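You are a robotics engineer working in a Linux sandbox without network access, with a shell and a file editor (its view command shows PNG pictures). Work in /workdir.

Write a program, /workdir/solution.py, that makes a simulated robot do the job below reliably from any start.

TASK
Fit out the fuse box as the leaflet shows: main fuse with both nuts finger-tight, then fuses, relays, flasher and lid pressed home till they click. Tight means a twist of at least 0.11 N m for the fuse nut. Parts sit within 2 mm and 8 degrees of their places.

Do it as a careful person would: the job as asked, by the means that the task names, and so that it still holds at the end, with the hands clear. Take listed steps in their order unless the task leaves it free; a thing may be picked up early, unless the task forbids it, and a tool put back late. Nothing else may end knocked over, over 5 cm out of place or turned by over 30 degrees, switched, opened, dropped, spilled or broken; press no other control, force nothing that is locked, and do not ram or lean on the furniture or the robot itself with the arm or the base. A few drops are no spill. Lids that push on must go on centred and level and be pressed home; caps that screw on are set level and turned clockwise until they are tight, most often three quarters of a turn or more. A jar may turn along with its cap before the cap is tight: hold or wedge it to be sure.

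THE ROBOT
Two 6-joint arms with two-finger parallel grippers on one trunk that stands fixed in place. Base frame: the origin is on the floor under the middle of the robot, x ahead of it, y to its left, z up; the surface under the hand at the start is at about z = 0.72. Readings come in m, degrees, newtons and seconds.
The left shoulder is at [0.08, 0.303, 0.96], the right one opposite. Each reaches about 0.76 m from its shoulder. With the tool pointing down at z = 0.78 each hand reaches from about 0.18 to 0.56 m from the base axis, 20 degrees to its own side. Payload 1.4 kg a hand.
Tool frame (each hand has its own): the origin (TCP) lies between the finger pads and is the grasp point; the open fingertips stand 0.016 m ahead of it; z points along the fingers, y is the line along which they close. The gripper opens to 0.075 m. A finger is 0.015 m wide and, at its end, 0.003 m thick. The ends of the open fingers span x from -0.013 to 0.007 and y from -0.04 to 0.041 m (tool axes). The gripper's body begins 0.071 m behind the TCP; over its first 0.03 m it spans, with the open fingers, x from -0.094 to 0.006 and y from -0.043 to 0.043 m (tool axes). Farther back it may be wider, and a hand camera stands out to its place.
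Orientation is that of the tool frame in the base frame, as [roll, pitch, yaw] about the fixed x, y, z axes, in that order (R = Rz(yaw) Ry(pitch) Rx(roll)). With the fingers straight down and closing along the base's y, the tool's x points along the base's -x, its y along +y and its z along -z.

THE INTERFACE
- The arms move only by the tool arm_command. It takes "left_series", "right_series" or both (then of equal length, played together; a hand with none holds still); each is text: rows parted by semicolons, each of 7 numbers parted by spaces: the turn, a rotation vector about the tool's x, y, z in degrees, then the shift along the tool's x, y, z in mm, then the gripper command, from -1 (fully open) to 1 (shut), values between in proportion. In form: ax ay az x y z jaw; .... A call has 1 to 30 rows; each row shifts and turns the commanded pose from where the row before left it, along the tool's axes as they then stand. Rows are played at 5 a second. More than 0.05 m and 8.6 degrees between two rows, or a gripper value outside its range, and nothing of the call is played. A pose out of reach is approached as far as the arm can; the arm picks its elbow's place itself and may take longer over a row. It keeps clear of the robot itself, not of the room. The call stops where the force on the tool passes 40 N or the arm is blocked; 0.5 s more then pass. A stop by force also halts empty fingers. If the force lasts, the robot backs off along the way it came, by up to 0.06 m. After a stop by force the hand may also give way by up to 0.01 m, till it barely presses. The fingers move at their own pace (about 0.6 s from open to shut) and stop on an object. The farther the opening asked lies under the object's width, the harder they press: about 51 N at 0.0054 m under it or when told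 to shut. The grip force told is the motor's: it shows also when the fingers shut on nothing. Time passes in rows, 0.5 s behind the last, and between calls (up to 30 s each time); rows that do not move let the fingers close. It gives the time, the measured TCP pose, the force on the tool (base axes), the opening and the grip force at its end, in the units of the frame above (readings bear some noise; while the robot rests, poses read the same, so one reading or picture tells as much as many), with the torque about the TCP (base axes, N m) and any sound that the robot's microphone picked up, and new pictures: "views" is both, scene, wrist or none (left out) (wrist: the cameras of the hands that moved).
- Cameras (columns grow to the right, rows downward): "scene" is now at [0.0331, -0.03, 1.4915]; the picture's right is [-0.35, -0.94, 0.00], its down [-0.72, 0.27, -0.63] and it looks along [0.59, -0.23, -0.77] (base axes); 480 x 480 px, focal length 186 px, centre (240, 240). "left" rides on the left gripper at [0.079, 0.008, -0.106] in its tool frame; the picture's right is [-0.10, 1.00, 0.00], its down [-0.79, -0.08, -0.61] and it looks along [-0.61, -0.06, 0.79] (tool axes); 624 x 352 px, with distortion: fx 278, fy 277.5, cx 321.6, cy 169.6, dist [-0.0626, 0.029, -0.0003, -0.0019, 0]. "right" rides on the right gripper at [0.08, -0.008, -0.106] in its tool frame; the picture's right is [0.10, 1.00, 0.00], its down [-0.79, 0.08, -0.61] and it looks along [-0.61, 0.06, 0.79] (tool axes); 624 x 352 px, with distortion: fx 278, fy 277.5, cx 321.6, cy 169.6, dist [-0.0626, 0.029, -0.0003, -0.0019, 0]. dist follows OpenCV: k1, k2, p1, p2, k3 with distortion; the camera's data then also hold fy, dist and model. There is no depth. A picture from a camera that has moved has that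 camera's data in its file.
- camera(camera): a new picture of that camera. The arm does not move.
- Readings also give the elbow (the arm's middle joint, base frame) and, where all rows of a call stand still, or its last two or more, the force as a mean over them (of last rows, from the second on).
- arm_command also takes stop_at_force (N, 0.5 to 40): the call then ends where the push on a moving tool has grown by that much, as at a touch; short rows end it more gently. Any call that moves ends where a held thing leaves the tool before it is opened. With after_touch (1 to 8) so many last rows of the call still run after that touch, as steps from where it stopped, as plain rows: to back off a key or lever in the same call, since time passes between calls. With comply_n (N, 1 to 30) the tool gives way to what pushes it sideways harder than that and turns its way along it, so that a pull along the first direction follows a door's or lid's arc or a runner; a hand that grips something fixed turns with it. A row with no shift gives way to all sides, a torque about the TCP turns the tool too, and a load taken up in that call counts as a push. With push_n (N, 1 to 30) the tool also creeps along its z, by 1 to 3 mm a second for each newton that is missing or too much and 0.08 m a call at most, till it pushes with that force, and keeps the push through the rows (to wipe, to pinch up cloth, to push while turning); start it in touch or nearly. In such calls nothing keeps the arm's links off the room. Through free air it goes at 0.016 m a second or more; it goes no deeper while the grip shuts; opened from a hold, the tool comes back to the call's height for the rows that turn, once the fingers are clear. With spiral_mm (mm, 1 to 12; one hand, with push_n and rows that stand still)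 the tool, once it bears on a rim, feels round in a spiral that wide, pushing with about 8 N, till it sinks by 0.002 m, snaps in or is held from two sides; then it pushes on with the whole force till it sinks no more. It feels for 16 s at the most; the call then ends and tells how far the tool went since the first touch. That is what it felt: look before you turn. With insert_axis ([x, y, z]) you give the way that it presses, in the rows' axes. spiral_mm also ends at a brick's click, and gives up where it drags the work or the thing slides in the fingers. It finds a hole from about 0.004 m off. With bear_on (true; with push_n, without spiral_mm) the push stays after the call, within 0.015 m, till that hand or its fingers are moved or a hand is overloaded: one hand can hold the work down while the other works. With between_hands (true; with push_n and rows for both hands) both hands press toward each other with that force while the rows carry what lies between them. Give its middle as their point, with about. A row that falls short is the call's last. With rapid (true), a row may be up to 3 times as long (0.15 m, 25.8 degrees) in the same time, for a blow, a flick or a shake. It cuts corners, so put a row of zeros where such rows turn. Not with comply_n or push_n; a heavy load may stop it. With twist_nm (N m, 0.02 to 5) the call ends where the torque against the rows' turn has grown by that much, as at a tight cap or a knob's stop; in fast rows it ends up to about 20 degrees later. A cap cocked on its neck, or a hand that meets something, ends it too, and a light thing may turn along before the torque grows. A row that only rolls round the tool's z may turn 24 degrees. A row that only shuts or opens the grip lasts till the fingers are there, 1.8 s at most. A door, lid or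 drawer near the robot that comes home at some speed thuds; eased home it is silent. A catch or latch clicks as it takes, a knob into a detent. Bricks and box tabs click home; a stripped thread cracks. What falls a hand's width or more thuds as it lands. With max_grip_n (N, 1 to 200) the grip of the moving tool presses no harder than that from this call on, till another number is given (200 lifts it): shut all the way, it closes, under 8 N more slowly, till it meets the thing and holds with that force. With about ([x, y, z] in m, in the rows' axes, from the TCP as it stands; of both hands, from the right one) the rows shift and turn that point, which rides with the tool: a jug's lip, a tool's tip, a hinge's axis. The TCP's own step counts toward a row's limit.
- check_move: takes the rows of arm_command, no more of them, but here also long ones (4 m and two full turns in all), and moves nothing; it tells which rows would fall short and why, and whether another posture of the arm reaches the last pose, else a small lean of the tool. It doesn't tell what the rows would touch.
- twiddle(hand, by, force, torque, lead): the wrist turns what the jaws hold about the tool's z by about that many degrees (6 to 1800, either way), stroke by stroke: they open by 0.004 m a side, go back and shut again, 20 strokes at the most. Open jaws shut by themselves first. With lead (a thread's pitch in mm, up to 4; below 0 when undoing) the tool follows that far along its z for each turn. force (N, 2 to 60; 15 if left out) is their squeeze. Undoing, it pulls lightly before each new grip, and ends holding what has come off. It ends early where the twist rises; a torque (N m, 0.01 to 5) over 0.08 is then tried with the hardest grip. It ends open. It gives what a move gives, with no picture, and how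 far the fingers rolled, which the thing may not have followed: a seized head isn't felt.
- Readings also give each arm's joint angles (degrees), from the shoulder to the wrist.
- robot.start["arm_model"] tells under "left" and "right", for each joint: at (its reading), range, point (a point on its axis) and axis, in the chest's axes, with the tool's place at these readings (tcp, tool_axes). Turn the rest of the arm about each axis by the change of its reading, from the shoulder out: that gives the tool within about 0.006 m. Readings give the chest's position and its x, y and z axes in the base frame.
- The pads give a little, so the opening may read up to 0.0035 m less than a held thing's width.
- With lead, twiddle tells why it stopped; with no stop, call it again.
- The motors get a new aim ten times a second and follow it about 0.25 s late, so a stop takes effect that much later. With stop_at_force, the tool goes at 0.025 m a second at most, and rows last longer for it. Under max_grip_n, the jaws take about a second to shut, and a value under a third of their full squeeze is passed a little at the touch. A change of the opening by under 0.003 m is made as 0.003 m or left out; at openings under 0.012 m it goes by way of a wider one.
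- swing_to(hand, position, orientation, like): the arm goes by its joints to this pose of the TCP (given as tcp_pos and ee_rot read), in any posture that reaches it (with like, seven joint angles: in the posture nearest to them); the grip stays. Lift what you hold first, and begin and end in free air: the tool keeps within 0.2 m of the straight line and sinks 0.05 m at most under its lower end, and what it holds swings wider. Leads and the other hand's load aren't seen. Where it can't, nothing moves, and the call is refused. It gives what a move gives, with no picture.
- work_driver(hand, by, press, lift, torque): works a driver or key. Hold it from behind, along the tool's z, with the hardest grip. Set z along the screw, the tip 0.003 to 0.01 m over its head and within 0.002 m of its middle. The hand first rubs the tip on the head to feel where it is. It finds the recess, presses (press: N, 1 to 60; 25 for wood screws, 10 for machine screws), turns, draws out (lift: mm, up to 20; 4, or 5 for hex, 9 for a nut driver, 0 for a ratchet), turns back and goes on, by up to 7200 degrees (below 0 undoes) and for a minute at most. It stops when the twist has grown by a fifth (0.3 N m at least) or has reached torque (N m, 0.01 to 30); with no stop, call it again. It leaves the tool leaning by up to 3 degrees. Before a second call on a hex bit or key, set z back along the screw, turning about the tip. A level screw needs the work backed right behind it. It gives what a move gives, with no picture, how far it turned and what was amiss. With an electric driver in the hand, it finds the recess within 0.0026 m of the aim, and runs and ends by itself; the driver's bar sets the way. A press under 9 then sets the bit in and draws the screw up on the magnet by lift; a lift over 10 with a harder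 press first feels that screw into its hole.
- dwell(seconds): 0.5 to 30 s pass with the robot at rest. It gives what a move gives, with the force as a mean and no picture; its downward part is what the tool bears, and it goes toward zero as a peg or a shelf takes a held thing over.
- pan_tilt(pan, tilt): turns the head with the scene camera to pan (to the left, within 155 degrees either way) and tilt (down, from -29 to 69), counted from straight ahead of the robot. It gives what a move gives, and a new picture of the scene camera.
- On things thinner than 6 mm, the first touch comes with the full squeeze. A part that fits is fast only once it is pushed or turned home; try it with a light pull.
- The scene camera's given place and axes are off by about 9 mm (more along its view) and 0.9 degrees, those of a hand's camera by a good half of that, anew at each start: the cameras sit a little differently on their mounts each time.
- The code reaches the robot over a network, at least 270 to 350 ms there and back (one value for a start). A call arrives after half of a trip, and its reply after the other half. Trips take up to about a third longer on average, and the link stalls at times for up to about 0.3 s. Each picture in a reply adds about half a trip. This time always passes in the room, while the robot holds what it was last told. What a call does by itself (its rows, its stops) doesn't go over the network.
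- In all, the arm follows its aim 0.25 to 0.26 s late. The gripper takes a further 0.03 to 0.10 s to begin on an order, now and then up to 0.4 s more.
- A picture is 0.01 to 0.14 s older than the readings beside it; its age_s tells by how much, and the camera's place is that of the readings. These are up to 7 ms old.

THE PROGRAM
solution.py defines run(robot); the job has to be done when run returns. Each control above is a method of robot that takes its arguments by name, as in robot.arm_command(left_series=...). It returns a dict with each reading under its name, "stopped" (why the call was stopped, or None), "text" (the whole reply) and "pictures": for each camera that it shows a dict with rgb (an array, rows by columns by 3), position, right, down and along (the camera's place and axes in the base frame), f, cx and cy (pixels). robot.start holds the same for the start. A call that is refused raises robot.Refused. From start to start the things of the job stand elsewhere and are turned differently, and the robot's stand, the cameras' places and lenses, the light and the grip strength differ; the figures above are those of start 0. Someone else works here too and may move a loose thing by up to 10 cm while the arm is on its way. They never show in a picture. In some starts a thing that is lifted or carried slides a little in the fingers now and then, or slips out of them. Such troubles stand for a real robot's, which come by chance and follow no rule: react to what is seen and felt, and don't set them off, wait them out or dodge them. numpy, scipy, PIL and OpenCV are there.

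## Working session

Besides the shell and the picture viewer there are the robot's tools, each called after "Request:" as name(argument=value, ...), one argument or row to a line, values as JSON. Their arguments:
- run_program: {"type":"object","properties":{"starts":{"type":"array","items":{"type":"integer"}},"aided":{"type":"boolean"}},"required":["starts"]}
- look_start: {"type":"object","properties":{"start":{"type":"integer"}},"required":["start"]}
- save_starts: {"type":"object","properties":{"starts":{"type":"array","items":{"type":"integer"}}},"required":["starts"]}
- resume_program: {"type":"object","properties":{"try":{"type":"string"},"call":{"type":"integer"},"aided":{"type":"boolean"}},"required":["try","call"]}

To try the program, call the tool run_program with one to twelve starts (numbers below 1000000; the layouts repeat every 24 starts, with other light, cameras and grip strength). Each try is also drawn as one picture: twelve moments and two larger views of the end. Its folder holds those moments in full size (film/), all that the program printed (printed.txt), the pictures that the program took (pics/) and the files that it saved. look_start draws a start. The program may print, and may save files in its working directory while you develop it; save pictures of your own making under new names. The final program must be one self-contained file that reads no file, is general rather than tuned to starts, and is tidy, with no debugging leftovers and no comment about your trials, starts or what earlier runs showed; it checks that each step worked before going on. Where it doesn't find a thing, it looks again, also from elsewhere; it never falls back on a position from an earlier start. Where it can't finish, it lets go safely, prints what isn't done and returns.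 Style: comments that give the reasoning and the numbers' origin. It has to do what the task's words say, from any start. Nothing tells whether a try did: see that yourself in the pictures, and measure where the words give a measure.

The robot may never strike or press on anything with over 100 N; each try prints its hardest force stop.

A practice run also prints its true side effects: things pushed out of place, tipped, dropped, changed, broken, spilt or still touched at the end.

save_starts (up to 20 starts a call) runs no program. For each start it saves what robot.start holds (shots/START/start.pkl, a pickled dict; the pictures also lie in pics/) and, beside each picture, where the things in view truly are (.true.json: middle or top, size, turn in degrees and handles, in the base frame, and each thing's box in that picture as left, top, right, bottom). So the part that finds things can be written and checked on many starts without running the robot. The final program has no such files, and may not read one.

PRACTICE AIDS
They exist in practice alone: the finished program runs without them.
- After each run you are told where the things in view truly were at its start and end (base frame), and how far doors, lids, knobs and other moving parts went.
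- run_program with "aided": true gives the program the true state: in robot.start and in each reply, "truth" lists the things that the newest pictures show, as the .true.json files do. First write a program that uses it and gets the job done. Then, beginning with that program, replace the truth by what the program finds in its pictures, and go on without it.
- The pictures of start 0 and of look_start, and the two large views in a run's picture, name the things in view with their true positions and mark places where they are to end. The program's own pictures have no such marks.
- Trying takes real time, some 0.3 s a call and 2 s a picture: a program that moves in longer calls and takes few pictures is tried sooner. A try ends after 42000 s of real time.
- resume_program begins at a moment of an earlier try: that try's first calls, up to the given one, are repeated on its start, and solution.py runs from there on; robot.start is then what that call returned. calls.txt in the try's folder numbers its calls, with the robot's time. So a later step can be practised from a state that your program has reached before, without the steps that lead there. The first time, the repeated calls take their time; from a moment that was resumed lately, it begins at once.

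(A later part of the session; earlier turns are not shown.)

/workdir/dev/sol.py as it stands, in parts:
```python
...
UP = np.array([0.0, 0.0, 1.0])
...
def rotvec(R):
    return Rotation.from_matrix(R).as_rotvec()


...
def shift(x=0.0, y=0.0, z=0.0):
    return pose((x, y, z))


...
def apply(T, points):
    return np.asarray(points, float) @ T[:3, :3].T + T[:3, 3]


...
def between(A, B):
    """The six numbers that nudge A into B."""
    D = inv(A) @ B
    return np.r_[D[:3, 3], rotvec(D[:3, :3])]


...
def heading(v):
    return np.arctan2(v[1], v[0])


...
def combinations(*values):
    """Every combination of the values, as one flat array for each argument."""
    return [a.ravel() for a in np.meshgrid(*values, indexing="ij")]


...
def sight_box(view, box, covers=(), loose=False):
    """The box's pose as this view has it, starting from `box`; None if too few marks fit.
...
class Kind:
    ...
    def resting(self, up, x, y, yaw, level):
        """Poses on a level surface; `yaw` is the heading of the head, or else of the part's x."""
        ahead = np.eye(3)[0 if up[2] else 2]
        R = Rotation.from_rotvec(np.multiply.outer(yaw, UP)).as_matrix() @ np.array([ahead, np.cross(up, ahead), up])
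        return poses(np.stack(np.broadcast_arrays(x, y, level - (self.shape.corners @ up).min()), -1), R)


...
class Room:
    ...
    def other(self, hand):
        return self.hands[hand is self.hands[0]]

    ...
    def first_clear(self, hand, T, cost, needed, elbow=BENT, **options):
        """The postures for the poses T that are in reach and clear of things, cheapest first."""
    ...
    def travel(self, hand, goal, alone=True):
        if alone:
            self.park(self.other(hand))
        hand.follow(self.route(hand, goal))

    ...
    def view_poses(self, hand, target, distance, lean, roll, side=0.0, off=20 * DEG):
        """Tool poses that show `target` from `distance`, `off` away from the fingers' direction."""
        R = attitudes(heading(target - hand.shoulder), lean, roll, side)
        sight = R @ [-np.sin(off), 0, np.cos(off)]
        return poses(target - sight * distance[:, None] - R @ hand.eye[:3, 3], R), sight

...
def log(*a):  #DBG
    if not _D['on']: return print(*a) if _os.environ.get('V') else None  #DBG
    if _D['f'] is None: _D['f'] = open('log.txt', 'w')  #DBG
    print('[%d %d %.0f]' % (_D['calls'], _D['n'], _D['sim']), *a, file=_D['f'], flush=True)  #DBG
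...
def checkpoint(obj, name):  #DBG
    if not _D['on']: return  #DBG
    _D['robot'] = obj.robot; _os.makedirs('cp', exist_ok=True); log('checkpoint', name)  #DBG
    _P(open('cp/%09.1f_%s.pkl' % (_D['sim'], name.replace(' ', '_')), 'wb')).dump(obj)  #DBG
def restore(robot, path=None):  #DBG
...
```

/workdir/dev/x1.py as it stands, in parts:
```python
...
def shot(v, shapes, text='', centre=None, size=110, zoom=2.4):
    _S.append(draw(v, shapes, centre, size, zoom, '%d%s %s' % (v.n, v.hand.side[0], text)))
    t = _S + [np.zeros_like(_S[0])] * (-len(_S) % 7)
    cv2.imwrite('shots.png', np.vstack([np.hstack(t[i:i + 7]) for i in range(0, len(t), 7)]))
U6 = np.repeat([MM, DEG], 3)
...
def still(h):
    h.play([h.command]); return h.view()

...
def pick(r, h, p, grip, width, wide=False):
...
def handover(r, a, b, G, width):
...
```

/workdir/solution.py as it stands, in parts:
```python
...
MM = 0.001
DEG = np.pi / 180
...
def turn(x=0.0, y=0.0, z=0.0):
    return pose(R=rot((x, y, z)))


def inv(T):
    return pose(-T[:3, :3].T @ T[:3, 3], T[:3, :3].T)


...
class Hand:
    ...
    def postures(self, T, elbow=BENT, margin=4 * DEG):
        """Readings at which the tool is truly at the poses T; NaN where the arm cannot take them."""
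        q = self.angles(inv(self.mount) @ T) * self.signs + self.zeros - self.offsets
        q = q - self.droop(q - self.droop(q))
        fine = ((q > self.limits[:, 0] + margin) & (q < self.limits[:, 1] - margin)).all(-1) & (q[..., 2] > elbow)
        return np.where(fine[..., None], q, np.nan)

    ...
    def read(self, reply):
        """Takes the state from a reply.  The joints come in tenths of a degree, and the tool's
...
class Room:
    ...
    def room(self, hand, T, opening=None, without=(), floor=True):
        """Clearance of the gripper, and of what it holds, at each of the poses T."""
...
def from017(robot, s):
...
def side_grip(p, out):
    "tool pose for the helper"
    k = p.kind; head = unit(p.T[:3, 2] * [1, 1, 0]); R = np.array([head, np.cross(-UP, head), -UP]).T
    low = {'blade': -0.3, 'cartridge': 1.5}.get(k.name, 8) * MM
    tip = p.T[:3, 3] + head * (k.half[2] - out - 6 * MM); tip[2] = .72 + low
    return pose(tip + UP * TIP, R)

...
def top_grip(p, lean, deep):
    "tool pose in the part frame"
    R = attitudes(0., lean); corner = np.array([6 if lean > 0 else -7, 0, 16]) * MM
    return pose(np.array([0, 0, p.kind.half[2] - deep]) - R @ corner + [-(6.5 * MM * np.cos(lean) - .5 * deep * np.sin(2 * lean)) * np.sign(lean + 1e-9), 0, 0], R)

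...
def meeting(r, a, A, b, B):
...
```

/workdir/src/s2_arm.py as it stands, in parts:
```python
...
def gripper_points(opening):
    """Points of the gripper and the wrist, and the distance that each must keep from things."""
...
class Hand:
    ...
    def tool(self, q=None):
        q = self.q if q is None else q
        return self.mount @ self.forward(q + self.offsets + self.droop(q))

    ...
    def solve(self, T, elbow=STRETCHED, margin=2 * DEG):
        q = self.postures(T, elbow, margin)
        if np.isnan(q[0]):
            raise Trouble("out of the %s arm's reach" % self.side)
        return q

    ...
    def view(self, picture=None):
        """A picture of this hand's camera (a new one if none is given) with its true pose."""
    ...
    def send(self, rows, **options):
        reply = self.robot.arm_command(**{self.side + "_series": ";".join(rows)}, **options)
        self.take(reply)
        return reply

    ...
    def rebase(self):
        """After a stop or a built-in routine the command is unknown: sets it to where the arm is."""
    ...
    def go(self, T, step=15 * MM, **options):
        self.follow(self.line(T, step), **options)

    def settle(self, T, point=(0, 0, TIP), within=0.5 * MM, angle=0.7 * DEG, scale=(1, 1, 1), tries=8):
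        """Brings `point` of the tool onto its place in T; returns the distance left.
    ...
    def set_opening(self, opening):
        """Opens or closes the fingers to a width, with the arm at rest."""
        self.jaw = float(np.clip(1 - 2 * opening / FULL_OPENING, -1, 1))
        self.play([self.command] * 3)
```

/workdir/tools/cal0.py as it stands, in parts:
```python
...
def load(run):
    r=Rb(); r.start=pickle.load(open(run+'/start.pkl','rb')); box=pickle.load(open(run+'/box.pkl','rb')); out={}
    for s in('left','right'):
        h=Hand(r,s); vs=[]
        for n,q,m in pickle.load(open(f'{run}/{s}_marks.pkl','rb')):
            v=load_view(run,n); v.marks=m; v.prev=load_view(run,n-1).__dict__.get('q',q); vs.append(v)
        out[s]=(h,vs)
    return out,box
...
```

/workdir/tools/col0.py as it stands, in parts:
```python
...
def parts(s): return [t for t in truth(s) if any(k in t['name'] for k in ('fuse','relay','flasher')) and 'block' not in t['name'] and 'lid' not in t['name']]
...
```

```bash
cd /workdir && V=1 OMP_NUM_THREADS=1 python3 - <<'EOF'
exec(open('/workdir/solution.py').read())
class Rb: start={}
r=from017(Rb,3);L,Rr=r.hands
for p in r.parts[3:]:
    if p.T is not None: print(p.name,p.T[:2,3],[(not np.isnan(h.postures(side_grip(p,.007))[0]),round(r.room(h,side_grip(p,.007),.035,[p],False)[0]/MM)) for h in r.hands])
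p=r.parts[-4];L.load=p;L.grip=inv(side_grip(p,.007))@p.T
for F in(np.eye(4),turn(z=np.pi)):
    G=F@top_grip(p,10*DEG,.007);print(meeting(r,L,inv(L.grip),Rr,G),G[:3,3]/MM)
EOF
```

```text
30 A cartridge [ 0.5  -0.44] [(False, -3), (True, -3)]
40 A cartridge [ 0.65 -0.42] [(False, -52), (False, -52)]
horn relay [ 0.35 -0.42] [(False, 0), (True, 0)]
fan relay [0.61 0.02] [(False, 2), (False, 2)]
pump relay [ 0.6  -0.05] [(False, -2), (False, -2)]
flasher [ 0.3  -0.08] [(True, 40), (True, 40)]
10 A fuse of slot 1 [ 0.61 -0.24] [(False, -27), (False, -27)]
15 A fuse of slot 2 [ 0.62 -0.34] [(False, -31), (False, -31)]
20 A fuse of slot 3 [ 0.62 -0.18] [(False, -31), (False, -31)]
10 A fuse of slot 4 [ 0.45 -0.16] [(False, -1), (True, -1)]
30 A fuse of slot 5 [ 0.36 -0.15] [(False, 13), (True, 13)]
15 A fuse of slot 6 [ 0.3  -0.24] [(False, 35), (False, 35)]
5 A fuse of slot 7 [ 0.62 -0.12] [(False, -31), (False, -31)]
20 A fuse of slot 8 [ 0.28 -0.31] [(False, 18), (False, 18)]
(np.float64(0.7071117832344305), array([[ 0.86,  0.04, -0.5 ,  0.4 ],
       [-0.39,  0.7 , -0.61,  0.06],
       [ 0.33,  0.72,  0.62,  0.83],
       [ 0.  ,  0.  ,  0.  ,  1.  ]])) [-2.07  0.   15.95]
(np.float64(0.5251888017169313), array([[ 0.5 ,  0.34, -0.8 ,  0.38],
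       [-0.76,  0.61, -0.21, -0.02],
       [ 0.41,  0.71,  0.56,  0.88],
       [ 0.  ,  0.  ,  0.  ,  1.  ]])) [ 2.07 -0.   15.95]
```

```bash
cd /workdir && cat >> dev/x1.py <<'EOF'

def stage(r, h, other, xy=(0.29, 0.03)):
    p = h.load; k = p.kind
    for dyaw in (0, 20, 40, 60, -20, -40, -60):
        yaw = heading(other.shoulder[:2] - xy) + dyaw * DEG
        P = k.resting(k.ups[0], *xy, yaw, .72)
        if (h.tool() @ h.grip)[:3, :3] @ k.ups[0] @ UP < 0: P = P @ turn(z=np.pi)
        T = P @ inv(h.grip)
        if not np.isnan(h.postures(T)[0]): break
    r.travel(h, h.solve(shift(z=.03) @ T)); h.go(shift(z=.005) @ T); log('settle', h.settle(T, within=1 * MM) / MM)
    h.set_opening(h.opening + 10 * MM); h.load = None; p.T = P
    h.go(shift(z=.04) @ h.tool())
EOF
cat > dev/e5.py <<'EOF'

def run(robot):
    r = from017(robot, 3); L, Rr = r.hands
    p = r.parts[-4]
    checkpoint(r, 'begin')
    pick(r, Rr, p, lambda: side_grip(p, .007), .019)
    stage(r, Rr, L)
    pick(r, L, p, lambda: side_grip(p, .007), .019)
    checkpoint(r, 'picked')
    handover(r, L, Rr, top_grip(p, 10 * DEG, .007), .005)
    checkpoint(r, 'handed')
EOF
tools/build dev/x1.py dev/e5.py
```

```text
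(no output)
```

Request:
resume_program(
  try="017_start3",
  call=154,
)

```text
start 3: the program ran to its end; ended at 456 s after 84 calls; force stops 0; side effects: fb fuse4 is still touched; picture: runs/018_start3/film.png
truly, at the start (base frame, m): main fuse middle [0.268, 0.255, 0.726], turned -102.0 degrees; ten amp fuse middle [0.617, -0.233, 0.722], turned -136.0 degrees; fifteen amp fuse middle [0.625, -0.338, 0.722], turned 114.0 degrees; twenty amp fuse middle [0.619, -0.176, 0.722], turned -163.0 degrees; ten amp fuse middle [0.451, -0.165, 0.726], turned 90.0 degrees; thirty amp fuse middle [0.36, -0.146, 0.722], turned -64.0 degrees; fifteen amp fuse middle [0.297, -0.241, 0.722], turned -12.0 degrees; five amp fuse middle [0.623, -0.122, 0.722], turned -152.0 degrees; twenty amp fuse middle [0.281, -0.309, 0.722], turned -39.0 degrees; horn relay middle [0.353, -0.421, 0.734], turned -37.0 degrees; fan relay middle [0.613, 0.019, 0.734], turned 42.0 degrees; pump relay middle [0.609, -0.049, 0.734], turned 36.0 degrees; flasher unit middle [0.304, -0.076, 0.734], turned -170.0 degrees; cartridge fuse middle [0.5, -0.442, 0.726], turned 111.0 degrees; cartridge fuse middle [0.651, -0.425, 0.726], turned -102.0 degrees; fuse nut middle [0.347, 0.01, 0.725], turned -167.0 degrees
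truly, at the end (base frame, m): main fuse middle [0.268, 0.255, 0.726], turned -102.0 degrees; ten amp fuse middle [0.617, -0.233, 0.722], turned -136.0 degrees; fifteen amp fuse middle [0.625, -0.338, 0.722], turned 114.0 degrees; twenty amp fuse middle [0.619, -0.176, 0.722], turned -163.0 degrees; thirty amp fuse middle [0.396, 0.066, 0.826], turned 86.0 degrees; five amp fuse middle [0.623, -0.122, 0.722], turned -152.0 degrees; fan relay middle [0.613, 0.019, 0.734], turned 42.0 degrees; pump relay middle [0.609, -0.049, 0.734], turned 36.0 degrees; flasher unit middle [0.304, -0.076, 0.734], turned -170.0 degrees; fuse nut middle [0.347, 0.01, 0.725], turned -167.0 degrees; fuse box lid middle [0.527, 0.196, 0.749], turned 75.0 degrees; fuse block middle [0.47, -0.306, 0.728], turned -94.0 degrees; fuse box leaflet middle [0.767, -0.078, 0.853], turned -94.0 degrees
```

```bash
cd /workdir; cat runs/018_start3/log.txt; tools/cp 018
```

```text
[2 0 302] checkpoint begin
[6 1 314] locate 30 A fuse of slot 5 [-1.08  1.82 -0.23] 1.6 0.96 1.16
[11 1 324] settle 0.33414644677141564
[12 2 325] locate 30 A fuse of slot 5 [-0.11 -0.37 -0.05] 0.0 0.95 1.30
[13 2 327] settle 0.32364930670029257 [ 0.02  0.1  -0.41 -0.17 -0.17  0.39]
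[14 2 329] shut right 0.0175 55.2
[16 3 332] in hand 30 A fuse of slot 5 [ 6.76 -0.19 14.41] change [-0.18 -0.42  0.44] [-0.13  1.57  0.36] 1.21
[22 3 349] settle 0.27179931662831663
[28 4 367] locate 30 A fuse of slot 5 [ 1.75 -0.34 -0.4 ] -1.7 0.96 1.38
[36 4 382] settle 0.23214219172890543
[37 5 383] locate 30 A fuse of slot 5 [-0.81  0.08 -0.21] 0.3 0.94 1.16
[45 5 397] settle 1.5253353376084875 [-1.26 -0.42 -0.6   0.21 -0.47 -0.05]
[46 5 399] shut left 0.0179 54.9
[48 6 402] in hand 30 A fuse of slot 5 [ 7.79  0.41 14.66] change [-0.91  0.33  0.43] [ 0.03  0.94 -0.2 ] 1.46
[48 6 402] checkpoint picked
[48 6 402] meeting 40.51452082330239 [0.4  0.06 0.83] [-0.03 -0.68 -0.73] [ 0.65  0.53 -0.55] [-0.76  0.49 -0.43]
[56 8 425] seen by taker [ 0.26 -0.5   1.09] 1.42 fingers by giver [-2.18  5.77 -2.31] 0.58
[65 8 441] settle 0.6588408138978714 [ 0.02  0.7   0.17  0.22 -0.09 -0.19]
[67 9 445] shut right 0.0043 54.8
[72 11 452] in hand 30 A fuse of slot 5 [ 0.28 -0.2  15.96] change [-0.38  0.47  0.06] [-0.14 -0.07 -0.52] 1.06
[72 11 452] in hand 30 A fuse of slot 5 [ 0.54 -0.08 13.84] change [ 0.25  0.12 -2.12] [-0.26  2.25  0.04] 1.25
[73 11 456] checkpoint handed
018_start3 156 0000302.0_begin
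018_start3 207 0000402.3_picked
018_start3 238 0000455.8_handed
```

View /workdir/runs/018_start3/shots.png

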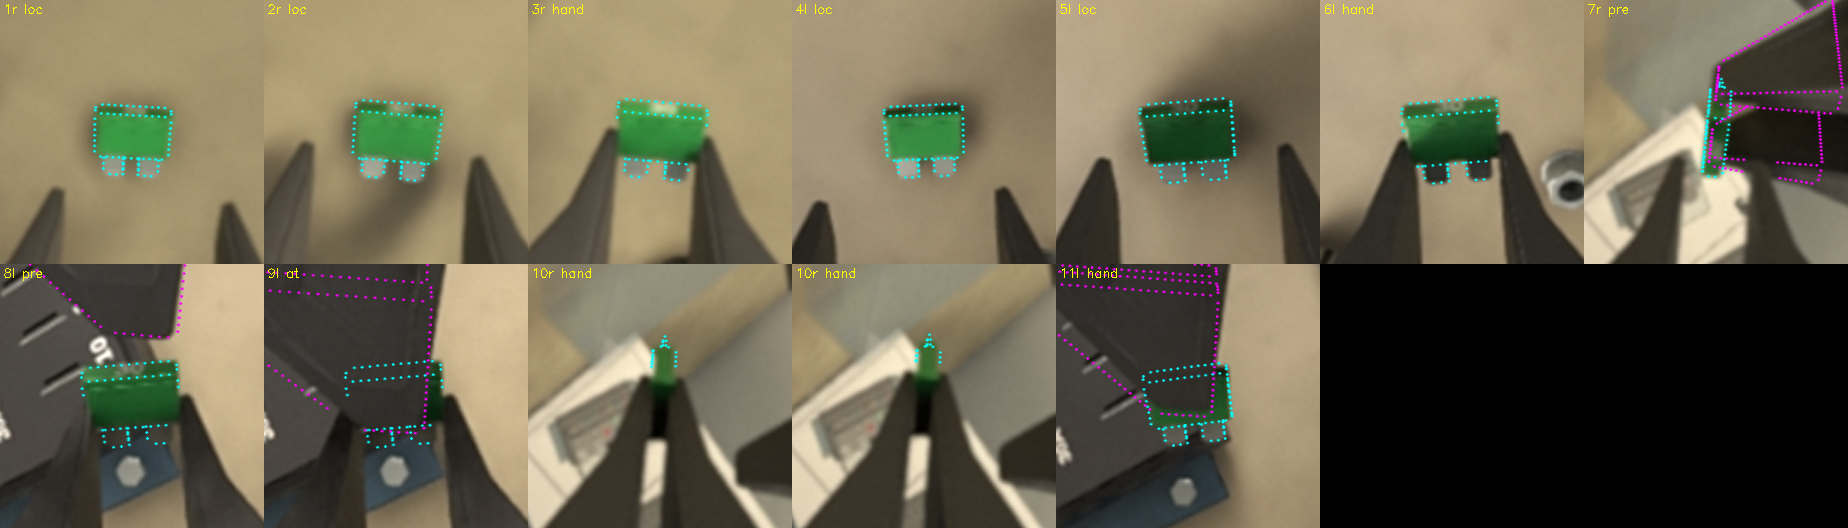

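```bash
cd /workdir
cat >> dev/x1.py <<'EOF'

def gap(a, A, b, B, oa=None, ob=None):
    (pa, ra), (pb, rb) = gripper_points(round(oa or a.opening, 3)), gripper_points(round(ob or b.opening, 3))
    pa, pb = apply(A, pa), apply(B, pb)
    return min((cKDTree(pb[rb == x]).query(pa)[0] - ra).min() - x for x in np.unique(rb))

def observe(r, o, h, Th, target, want):
    distance, lean, roll, side = combinations([.15, .18, .22, .26, .3], np.arange(0, 56, 8) * DEG, np.arange(-90, 91, 30) * DEG, np.arange(-30, 31, 15) * DEG)
    T, sight = r.view_poses(o, target, distance, lean, roll, side, 18 * DEG)
    for q in r.first_clear(o, T, lambda q: np.log(distance) - 2 * np.abs(sight @ want), 15 * MM):
        if gap(o, o.tool(q), h, Th) > .02: return r.travel(o, q, False)

def local_box(r, h):
    v = still(h); T = h.tool()
    covers = [apply(inv(r.box), b) for p in r.parts if p.fitted for b in [apply(p.T, p.kind.shape.corners)]]
    if h.load is not None: covers.append(apply(inv(r.box) @ T @ h.grip, h.load.kind.shape.corners))
    B = sight_box(v, r.box, covers)
    log('box', None if B is None else (between(r.box, B) / U6, len(v.marks[0])))
    return v, (r.box if B is None else B)

def at(r, h, B):
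    p = h.load; P = inv(B @ p.seat) @ h.tool() @ h.grip
    return np.r_[apply(P, (0, 0, p.kind.shape.low[2])) - (0, 0, p.kind.shape.low[2]), rotvec(P[:3, :3])] / U6

def shove(h, axis, force, rows=10, **o):
    rep = h.send(['0 0 0 0 0 0 %.2f' % h.jaw] * rows, push_n=force, insert_axis=(axis @ h.reading[:3, :3]).tolist(), **o)
    log('   ', rep['stopped'], [l for l in rep['text'].splitlines() if not l.startswith(('left_', 'right_', 'time', 'chest', 'head'))], 'F', h.force); h.adrift = True
EOF
cat > dev/e6.py <<'EOF'

def run(robot):
    r = restore(robot); L, h = r.hands; p = h.load
    pin = -p.kind.shape.low[2] - p.seat[2, 3]; point = apply(h.grip, (0, 0, p.kind.shape.low[2]))
    goal = lambda B, up, dx=0, dy=0: B @ shift(dx * MM, dy * MM, pin + up * MM) @ p.seat @ inv(h.grip)
    r.travel(h, h.solve(goal(r.box, 25)))
    observe(r, L, h, goal(r.box, 10), apply(r.box @ p.seat, (0, 0, 0)), r.box[:3, 1])
    v, B = local_box(r, h)
    checkpoint(r, 'above')
    for dx, dy in ((0, 3), (0, -2), (3, 0), (-2, 0), (0, 1), (0, 0)):
        h.go(goal(B, 3, dx, dy)); h.settle(goal(B, 2, dx, dy), point, .3 * MM)
        v, B = local_box(r, h); log('TRY', dx, dy, at(r, h, B)); shot(v, [(p.kind.shape, h.tool() @ h.grip), (p.kind.shape, B @ p.seat)], size=70, zoom=3.77)
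        h.go(goal(B, -3, dx, dy), 1.5 * MM, learn=False); log('  plain', at(r, h, B), h.force)
        v, B = local_box(r, h); log('  plain', at(r, h, B), h.force); shot(v, [(p.kind.shape, h.tool() @ h.grip)], size=70, zoom=3.77)
        shot(L.view(), [(p.kind.shape, h.tool() @ h.grip)], size=70, zoom=3.77)
        if (dx, dy) != (0, 0): h.go(goal(B, 5, dx, dy), learn=False)
    shove(h, -UP, 20, 15); log('  pushed', at(r, h, B)); shot(L.view(), [(p.kind.shape, h.tool() @ h.grip)], size=70, zoom=3.77)
    h.rebase(); h.set_opening(.013); h.load = None; h.go(shift(z=.03) @ h.tool())
    for v in (still(h), L.view()): shot(v, [(p.kind.shape, B @ p.seat)], size=70, zoom=3.77)
EOF
tools/build dev/x1.py dev/e6.py
```

```text
(no output)
```

Request:
resume_program(
  try="018_start3",
  call=238,
)

```text
start 3: the program ran to its end; ended at 624 s after 107 calls; force stops 0; side effects: none; picture: runs/019_start3/film.png
truly, at the start (base frame, m): main fuse middle [0.268, 0.255, 0.726], turned -102.0 degrees; ten amp fuse middle [0.617, -0.233, 0.722], turned -136.0 degrees; fifteen amp fuse middle [0.625, -0.338, 0.722], turned 114.0 degrees; twenty amp fuse middle [0.619, -0.176, 0.722], turned -163.0 degrees; ten amp fuse middle [0.451, -0.165, 0.726], turned 90.0 degrees; thirty amp fuse middle [0.36, -0.146, 0.722], turned -64.0 degrees; fifteen amp fuse middle [0.297, -0.241, 0.722], turned -12.0 degrees; five amp fuse middle [0.623, -0.122, 0.722], turned -152.0 degrees; twenty amp fuse middle [0.281, -0.309, 0.722], turned -39.0 degrees; horn relay middle [0.353, -0.421, 0.734], turned -37.0 degrees; fan relay middle [0.613, 0.019, 0.734], turned 42.0 degrees; pump relay middle [0.609, -0.049, 0.734], turned 36.0 degrees; flasher unit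 middle [0.304, -0.076, 0.734], turned -170.0 degrees; cartridge fuse middle [0.5, -0.442, 0.726], turned 111.0 degrees; cartridge fuse middle [0.651, -0.425, 0.726], turned -102.0 degrees; fuse nut middle [0.347, 0.01, 0.725], turned -167.0 degrees
truly, at the end (base frame, m): main fuse middle [0.268, 0.255, 0.726], turned -102.0 degrees; ten amp fuse middle [0.617, -0.233, 0.722], turned -136.0 degrees; fifteen amp fuse middle [0.625, -0.338, 0.722], turned 114.0 degrees; twenty amp fuse middle [0.619, -0.176, 0.722], turned -163.0 degrees; ten amp fuse middle [0.451, -0.165, 0.726], turned 90.0 degrees; thirty amp fuse middle [0.434, -0.057, 0.755], turned 86.0 degrees; fifteen amp fuse middle [0.297, -0.241, 0.722], turned -12.0 degrees; twenty amp fuse middle [0.281, -0.309, 0.722], turned -39.0 degrees; horn relay middle [0.353, -0.421, 0.734], turned -37.0 degrees; fan relay middle [0.613, 0.019, 0.734], turned 42.0 degrees; pump relay middle [0.609, -0.049, 0.734], turned 36.0 degrees; flasher unit middle [0.304, -0.076, 0.734], turned -170.0 degrees; cartridge fuse middle [0.651, -0.425, 0.726], turned -102.0 degrees; fuse nut middle [0.347, 0.01, 0.725], turned -167.0 degrees; fuse nut middle [0.257, -0.081, 0.725], turned -115.0 degrees; fuse box lid middle [0.527, 0.196, 0.749], turned 75.0 degrees
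```

```bash
cd /workdir; cat runs/019_start3/log.txt | cut -c1-420; tools/cp 019
```

```text
[0 0 0] restore /workdir/runs/018_start3/cp/0000455.8_handed.pkl 456.1
[0 0 0] drift [-0.   -0.08  0.09 -0.11 -0.11  0.11]
[0 0 0] drift [-0.    0.1   0.1  -0.19 -0.17  0.07]
[5 1 476] box (array([-0.72,  0.4 , -0.24, -0.04,  0.01, -0.1 ]), 12)
[5 1 476] checkpoint above
[15 2 493] box (array([-1.28,  1.1 , -0.31, -0.1 , -0.02,  0.08]), 11)
[15 2 493] TRY 0 3 [-0.3   0.42  7.56 -0.71  0.48 -0.01]
[16 2 496]   plain [-0.26  0.47  5.96 -0.51  0.39 -0.1 ] [ 0.6 -0.9  3.3]
[17 3 497] box (array([-1.03,  1.07, -0.29,  0.02, -0.  , -0.03]), 11)
[17 3 497]   plain [-0.49  0.41  5.94 -0.62  0.36  0.02] [0.74 0.35 2.01]
[28 5 516] box (array([-0.6 ,  0.01, -0.06, -0.02,  0.01, -0.12]), 11)
[28 5 516] TRY 0 -2 [ 0.11 -0.    8.94 -0.31  0.07  0.08]
[29 5 519]   plain [ 0.72 -0.22  6.63  0.06 -0.07  0.16] [1.4 1.3 0.8]
[30 6 520] box (array([-0.17, -0.39, -0.35,  0.03,  0.02, -0.12]), 11)
[30 6 520]   plain [ 0.1   0.4   6.91  0.01 -0.08  0.18] [1.01 1.32 1.21]
[41 8 540] box (array([-0.36,  0.04, -0.08,  0.02,  0.03, -0.08]), 11)
[41 8 540] TRY 3 0 [ 3.87  0.16  7.67  0.18  0.13 -0.22]
[42 8 542]   plain [3.16 0.31 6.39 0.07 0.11 0.06] [-0.1  1.2  2.4]
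[43 9 544] box (array([-0.96,  0.63, -0.29,  0.  ,  0.02,  0.02]), 11)
[43 9 544]   plain [ 3.76 -0.25  6.66  0.08  0.12 -0.04] [0.43 1.01 2.29]
[54 11 563] box (array([-0.87,  0.19,  0.05, -0.08,  0.01, -0.16]), 10)
[54 11 563] TRY -2 0 [-2.9   0.12  8.14 -0.19  0.42  0.32]
[55 11 566]   plain [-3.    0.05  6.69 -0.29  0.43  0.22] [1.3 0.5 5.2]
[56 12 567] box (array([-0.83,  0.35, -0.19, -0.19, -0.09, -0.18]), 8)
[56 12 567]   plain [-3.1  -0.05  7.   -0.19  0.52  0.3 ] [0.86 0.43 4.12]
[67 14 586] box (array([-0.89,  0.53,  0.01, -0.05,  0.04, -0.07]), 11)
[67 14 586] TRY 0 1 [ 0.11  1.1   8.59 -0.49  0.23  0.09]
[68 14 589]   plain [-0.12  0.27  6.48 -0.47  0.15  0.02] [0.9 1.7 0.4]
[69 15 590] box (array([-0.4 ,  0.3 , -0.25,  0.08,  0.02, -0.1 ]), 11)
[69 15 590]   plain [-0.46  0.42  6.64 -0.52  0.2   0.03] [0.52 0.49 0.85]
[78 17 606] box (array([-0.38, -0.16, -0.2 , -0.07, -0.02, -0.14]), 11)
[78 17 606] TRY 0 0 [-0.13  0.38  8.18 -0.07  0.08  0.06]
[79 17 610]   plain [ 0.03  0.17  6.75  0.01  0.03 -0.01] [0.8 0.5 2.6]
[80 18 611] box (array([-0.19, -0.35, -0.3 , -0.02, -0.01, -0.14]), 11)
[80 18 611]   plain [-0.16  0.41  6.91 -0.04  0.03  0.  ] [-0.27  0.4   0.4 ]
[81 19 616]     None ["right joints allow a turn about the tool's z of: [70.0, -70.0]"] F [-2.46 -1.77 12.01]
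[81 19 616]   pushed [-0.22  0.75  0.85 -0.1  -0.04  0.13]
019_start3 243 0000475.8_above
```

View /workdir/runs/019_start3/shots.png

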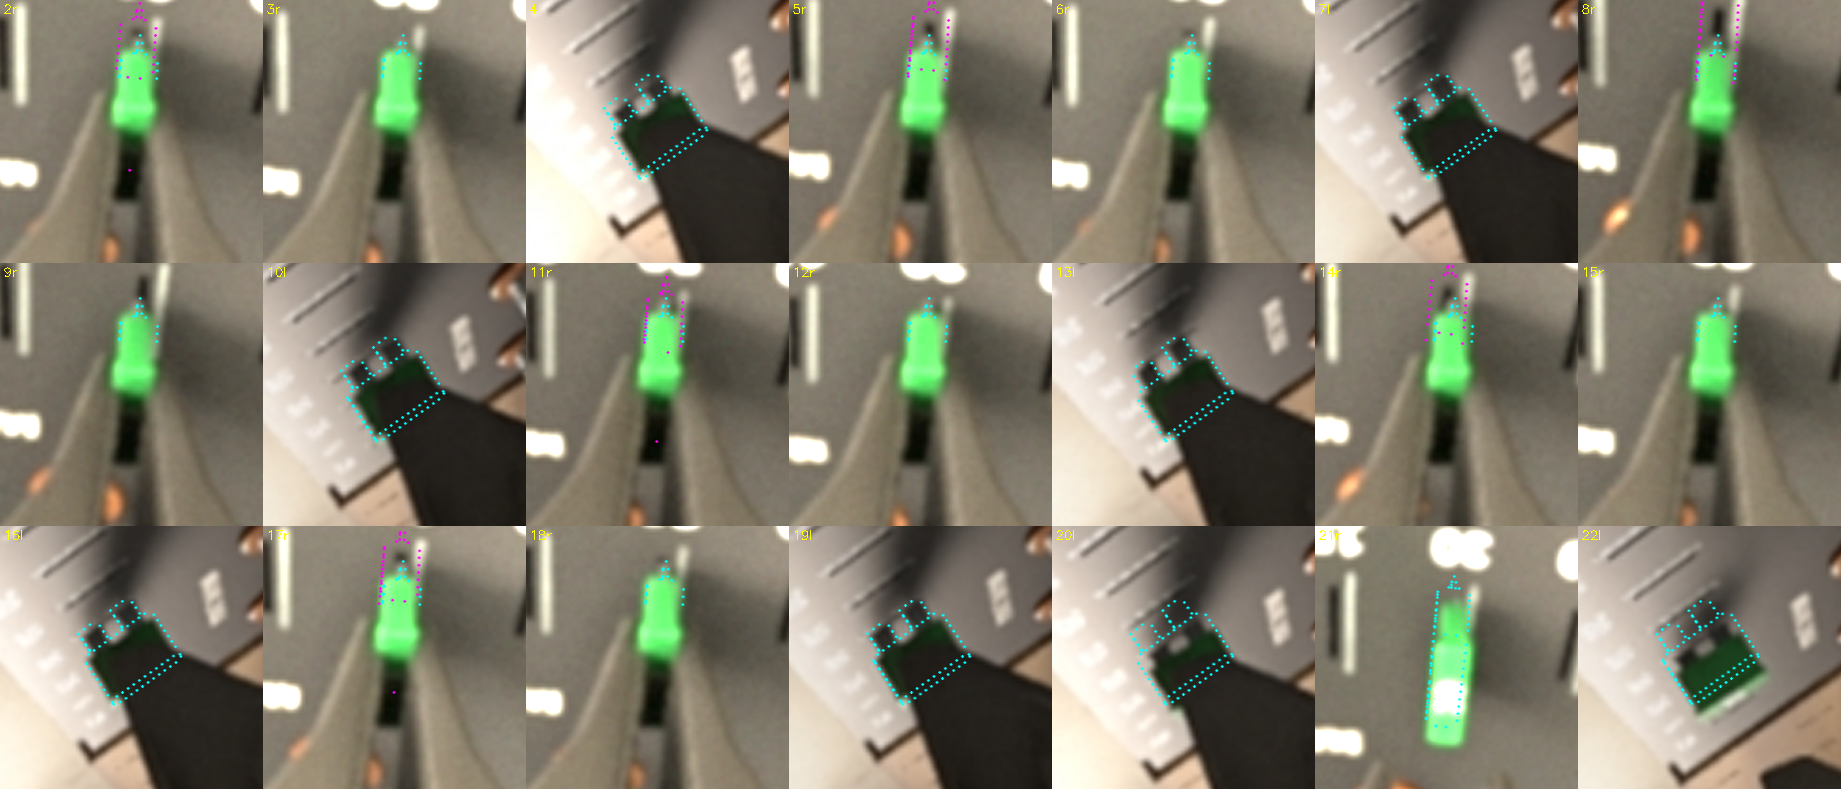

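```bash
cd /workdir && sed -n '5,29p;80,86p' runs/019_start3/trace.txt | cut -c1-200
```

```text
5 475.8 126/1 send r tip [435.93 -55.49 786.76] q [33.81 43.4  84.29 39.97 99.3  39.69] F [0.76 0.01 0.51] M [-0.01 -0.01  0.02] op 0.0039 54.9 
6 478.4 129/1 send r tip [434.54 -53.61 762.5 ] q [34.11 45.88 85.9  36.03 99.39 40.39] F [-1.4 -0.7 -0.2] M [ 0.05 -0.01 -0.01] op 0.0039 55.4 
7 480.1 130/1 send r tip [433.25 -53.22 760.9 ] q [34.22 46.1  85.88 36.07 99.31 40.37] F [ 1.3 -0.4  0.2] M [-0.05 -0.05 -0.02] op 0.0039 54.8 
8 481.8 132/1 send r tip [433.25 -53.22 760.9 ] q [34.22 46.1  85.88 36.07 99.31 40.37] F [ 0.5 -1.  -0.5] M [ 0.   -0.02 -0.01] op 0.0039 54.4 
9 483.5 133/1 send r tip [433.42 -53.48 760.9 ] q [34.18 46.1  85.89 36.07 99.32 40.4 ] F [0.6 0.1 0.5] M [ 0.    0.01 -0.02] op 0.0039 55.1 
10 485.1 135/1 send r tip [433.25 -53.22 760.9 ] q [34.22 46.1  85.88 36.07 99.31 40.37] F [-0.2 -0.3  0.1] M [ 0.03 -0.01 -0.01] op 0.0039 54.5 
11 486.8 136/1 send r tip [432.75 -54.64 760.3 ] q [34.22 46.19 85.87 36.29 99.57 40.29] F [-0.8 -1.  -0.2] M [ 0.01 -0.01 -0.05] op 0.0039 55.1 
12 488.4 138/1 send r tip [432.92 -54.58 759.98] q [34.23 46.32 85.7  36.39 99.59 40.21] F [ 0.8 -0.7  0.1] M [ 0.   -0.04 -0.01] op 0.0039 55.3 
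13 490.2 140/1 send r tip [433.04 -54.48 760.08] q [34.27 46.52 85.3  36.79 99.69 40.24] F [ 0.  -0.3  0.5] M [ 0.03 -0.05 -0.01] op 0.0039 54.9 
14 491.9 142/1 send r tip [432.95 -54.54 759.65] q [34.27 46.9  84.7  37.41 99.7  40.23] F [1.7 0.2 0.2] M [ 0.01 -0.01 -0.03] op 0.0039 54.9 
15 493.0 143/1 send r tip [432.96 -54.54 759.7 ] q [34.27 46.89 84.7  37.41 99.7  40.23] F [1.07 0.26 0.36] M [-0.01  0.02 -0.01] op 0.0039 55.4 
16 496.0 146/1 send r tip [432.98 -54.53 758.1 ] q [34.23 46.9  85.1  36.82 99.61 40.29] F [ 0.6 -0.9  3.3] M [-0.02  0.01 -0.02] op 0.0039 55.0 
17 497.1 147/1 send r tip [432.98 -54.53 758.1 ] q [34.23 46.9  85.1  36.82 99.61 40.29] F [0.74 0.35 2.01] M [-0.05  0.03  0.05] op 0.0039 55.0 
18 500.0 151/1 send r tip [432.87 -54.69 758.84] q [34.22 46.79 85.12 36.92 99.61 40.29] F [ 0.4 -0.4  0.5] M [-0.02  0.01  0.01] op 0.0039 55.3 
19 501.7 153/1 send r tip [433.54 -55.79 758.44] q [34.03 46.07 86.58 35.3  99.52 40.07] F [2.1 0.2 1.6] M [-0.04 -0.06  0.01] op 0.0039 54.5 
20 503.4 154/1 send r tip [433.5  -55.95 758.52] q [34.03 45.8  87.09 34.8  99.56 40.1 ] F [2.1 0.5 0. ] M [0.01 0.01 0.02] op 0.0039 54.9 
21 505.0 156/1 send r tip [433.29 -56.28 758.47] q [34.03 45.81 87.09 34.88 99.6  40.1 ] F [-0.3 -0.6  0.5] M [0.03 0.03 0.  ] op 0.0039 55.5 
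22 506.8 158/1 send r tip [433.61 -55.95 758.56] q [34.04 45.72 87.23 34.63 99.59 40.09] F [2.2 1.3 0. ] M [-0.02 -0.01  0.04] op 0.0039 54.9 
23 508.5 159/1 send r tip [433.08 -56.45 763.22] q [33.98 45.72 86.   36.6  99.5  40.08] F [ 0.9  0.4 -0.6] M [ 0.02  0.03 -0.02] op 0.0039 55.3 
24 510.1 161/1 send r tip [434.64 -55.57 760.71] q [33.98 46.4  85.38 36.59 99.54 40.08] F [2.3 0.7 0.2] M [-0.01  0.    0.03] op 0.0039 54.8 
25 511.8 162/1 send r tip [432.97 -56.44 763.68] q [34.   45.61 86.08 36.57 99.53 40.08] F [0.5 1.3 1.1] M [-0.02  0.01  0.  ] op 0.0039 54.8 
26 513.5 163/1 send r tip [433.7  -55.89 761.29] q [34.01 46.17 85.66 36.57 99.53 40.1 ] F [ 0.1  0.3 -0.3] M [-0.01 -0.02 -0.01] op 0.0039 55.1 
27 515.2 165/1 send r tip [433.87 -56.11 761.35] q [33.98 46.16 85.66 36.58 99.54 40.08] F [ 1.9  0.9 -0.2] M [ 0.01 -0.02  0.02] op 0.0039 55.0 
28 516.2 166/1 send r tip [433.82 -56.05 761.34] q [33.99 46.16 85.66 36.58 99.54 40.09] F [ 0.86  0.98 -0.04] M [0.   0.02 0.  ] op 0.0039 55.1 
29 519.3 169/1 send r tip [434.38 -56.39 759.03] q [33.83 46.16 86.27 35.59 99.29 39.88] F [1.4 1.3 0.8] M [-0.05  0.06  0.01] op 0.0039 54.9 
80 610.7 257/2 send r tip [433.94 -56.05 759.05] q [33.91 46.23 86.13 35.82 99.37 40.13] F [-0.27  0.4   0.4 ] M [0.   0.02 0.01] op 0.0039 54.8 
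81 615.8 263/2 send r tip [433.9  -55.69 752.99] q [33.99 46.92 86.41 34.82 99.44 40.07] F [-2.46 -1.77 12.01] M [-0.11  0.05 -0.03] op 0.0039 55.0 
82 617.5 265/2 rebase r tip [433.96 -55.61 756.15] q [33.98 46.56 86.27 35.29 99.4  40.01] F [-0.4  0.   5.3] M [ 0.   -0.07  0.03] op 0.0039 55.4 
83 619.2 266/2 send r tip [433.92 -55.57 756.48] q [33.98 46.5  86.29 35.3  99.4  40.01] F [-0.16  0.05  1.28] M [-0.04 -0.01  0.01] op 0.0129 0.0 
84 621.5 268/2 send r tip [433.7  -56.08 786.15] q [33.93 43.41 84.41 40.32 99.43 39.99] F [-0.4 -1.3  0.4] M [-0.03  0.    0.02] op 0.0129 0.0 
85 622.6 268/2 send r tip [433.64 -56.02 786.15] q [33.94 43.41 84.41 40.32 99.42 40.  ] F [ 0.3   0.24 -0.22] M [-0.02 -0.03  0.  ] op 0.0129 0.1 
```

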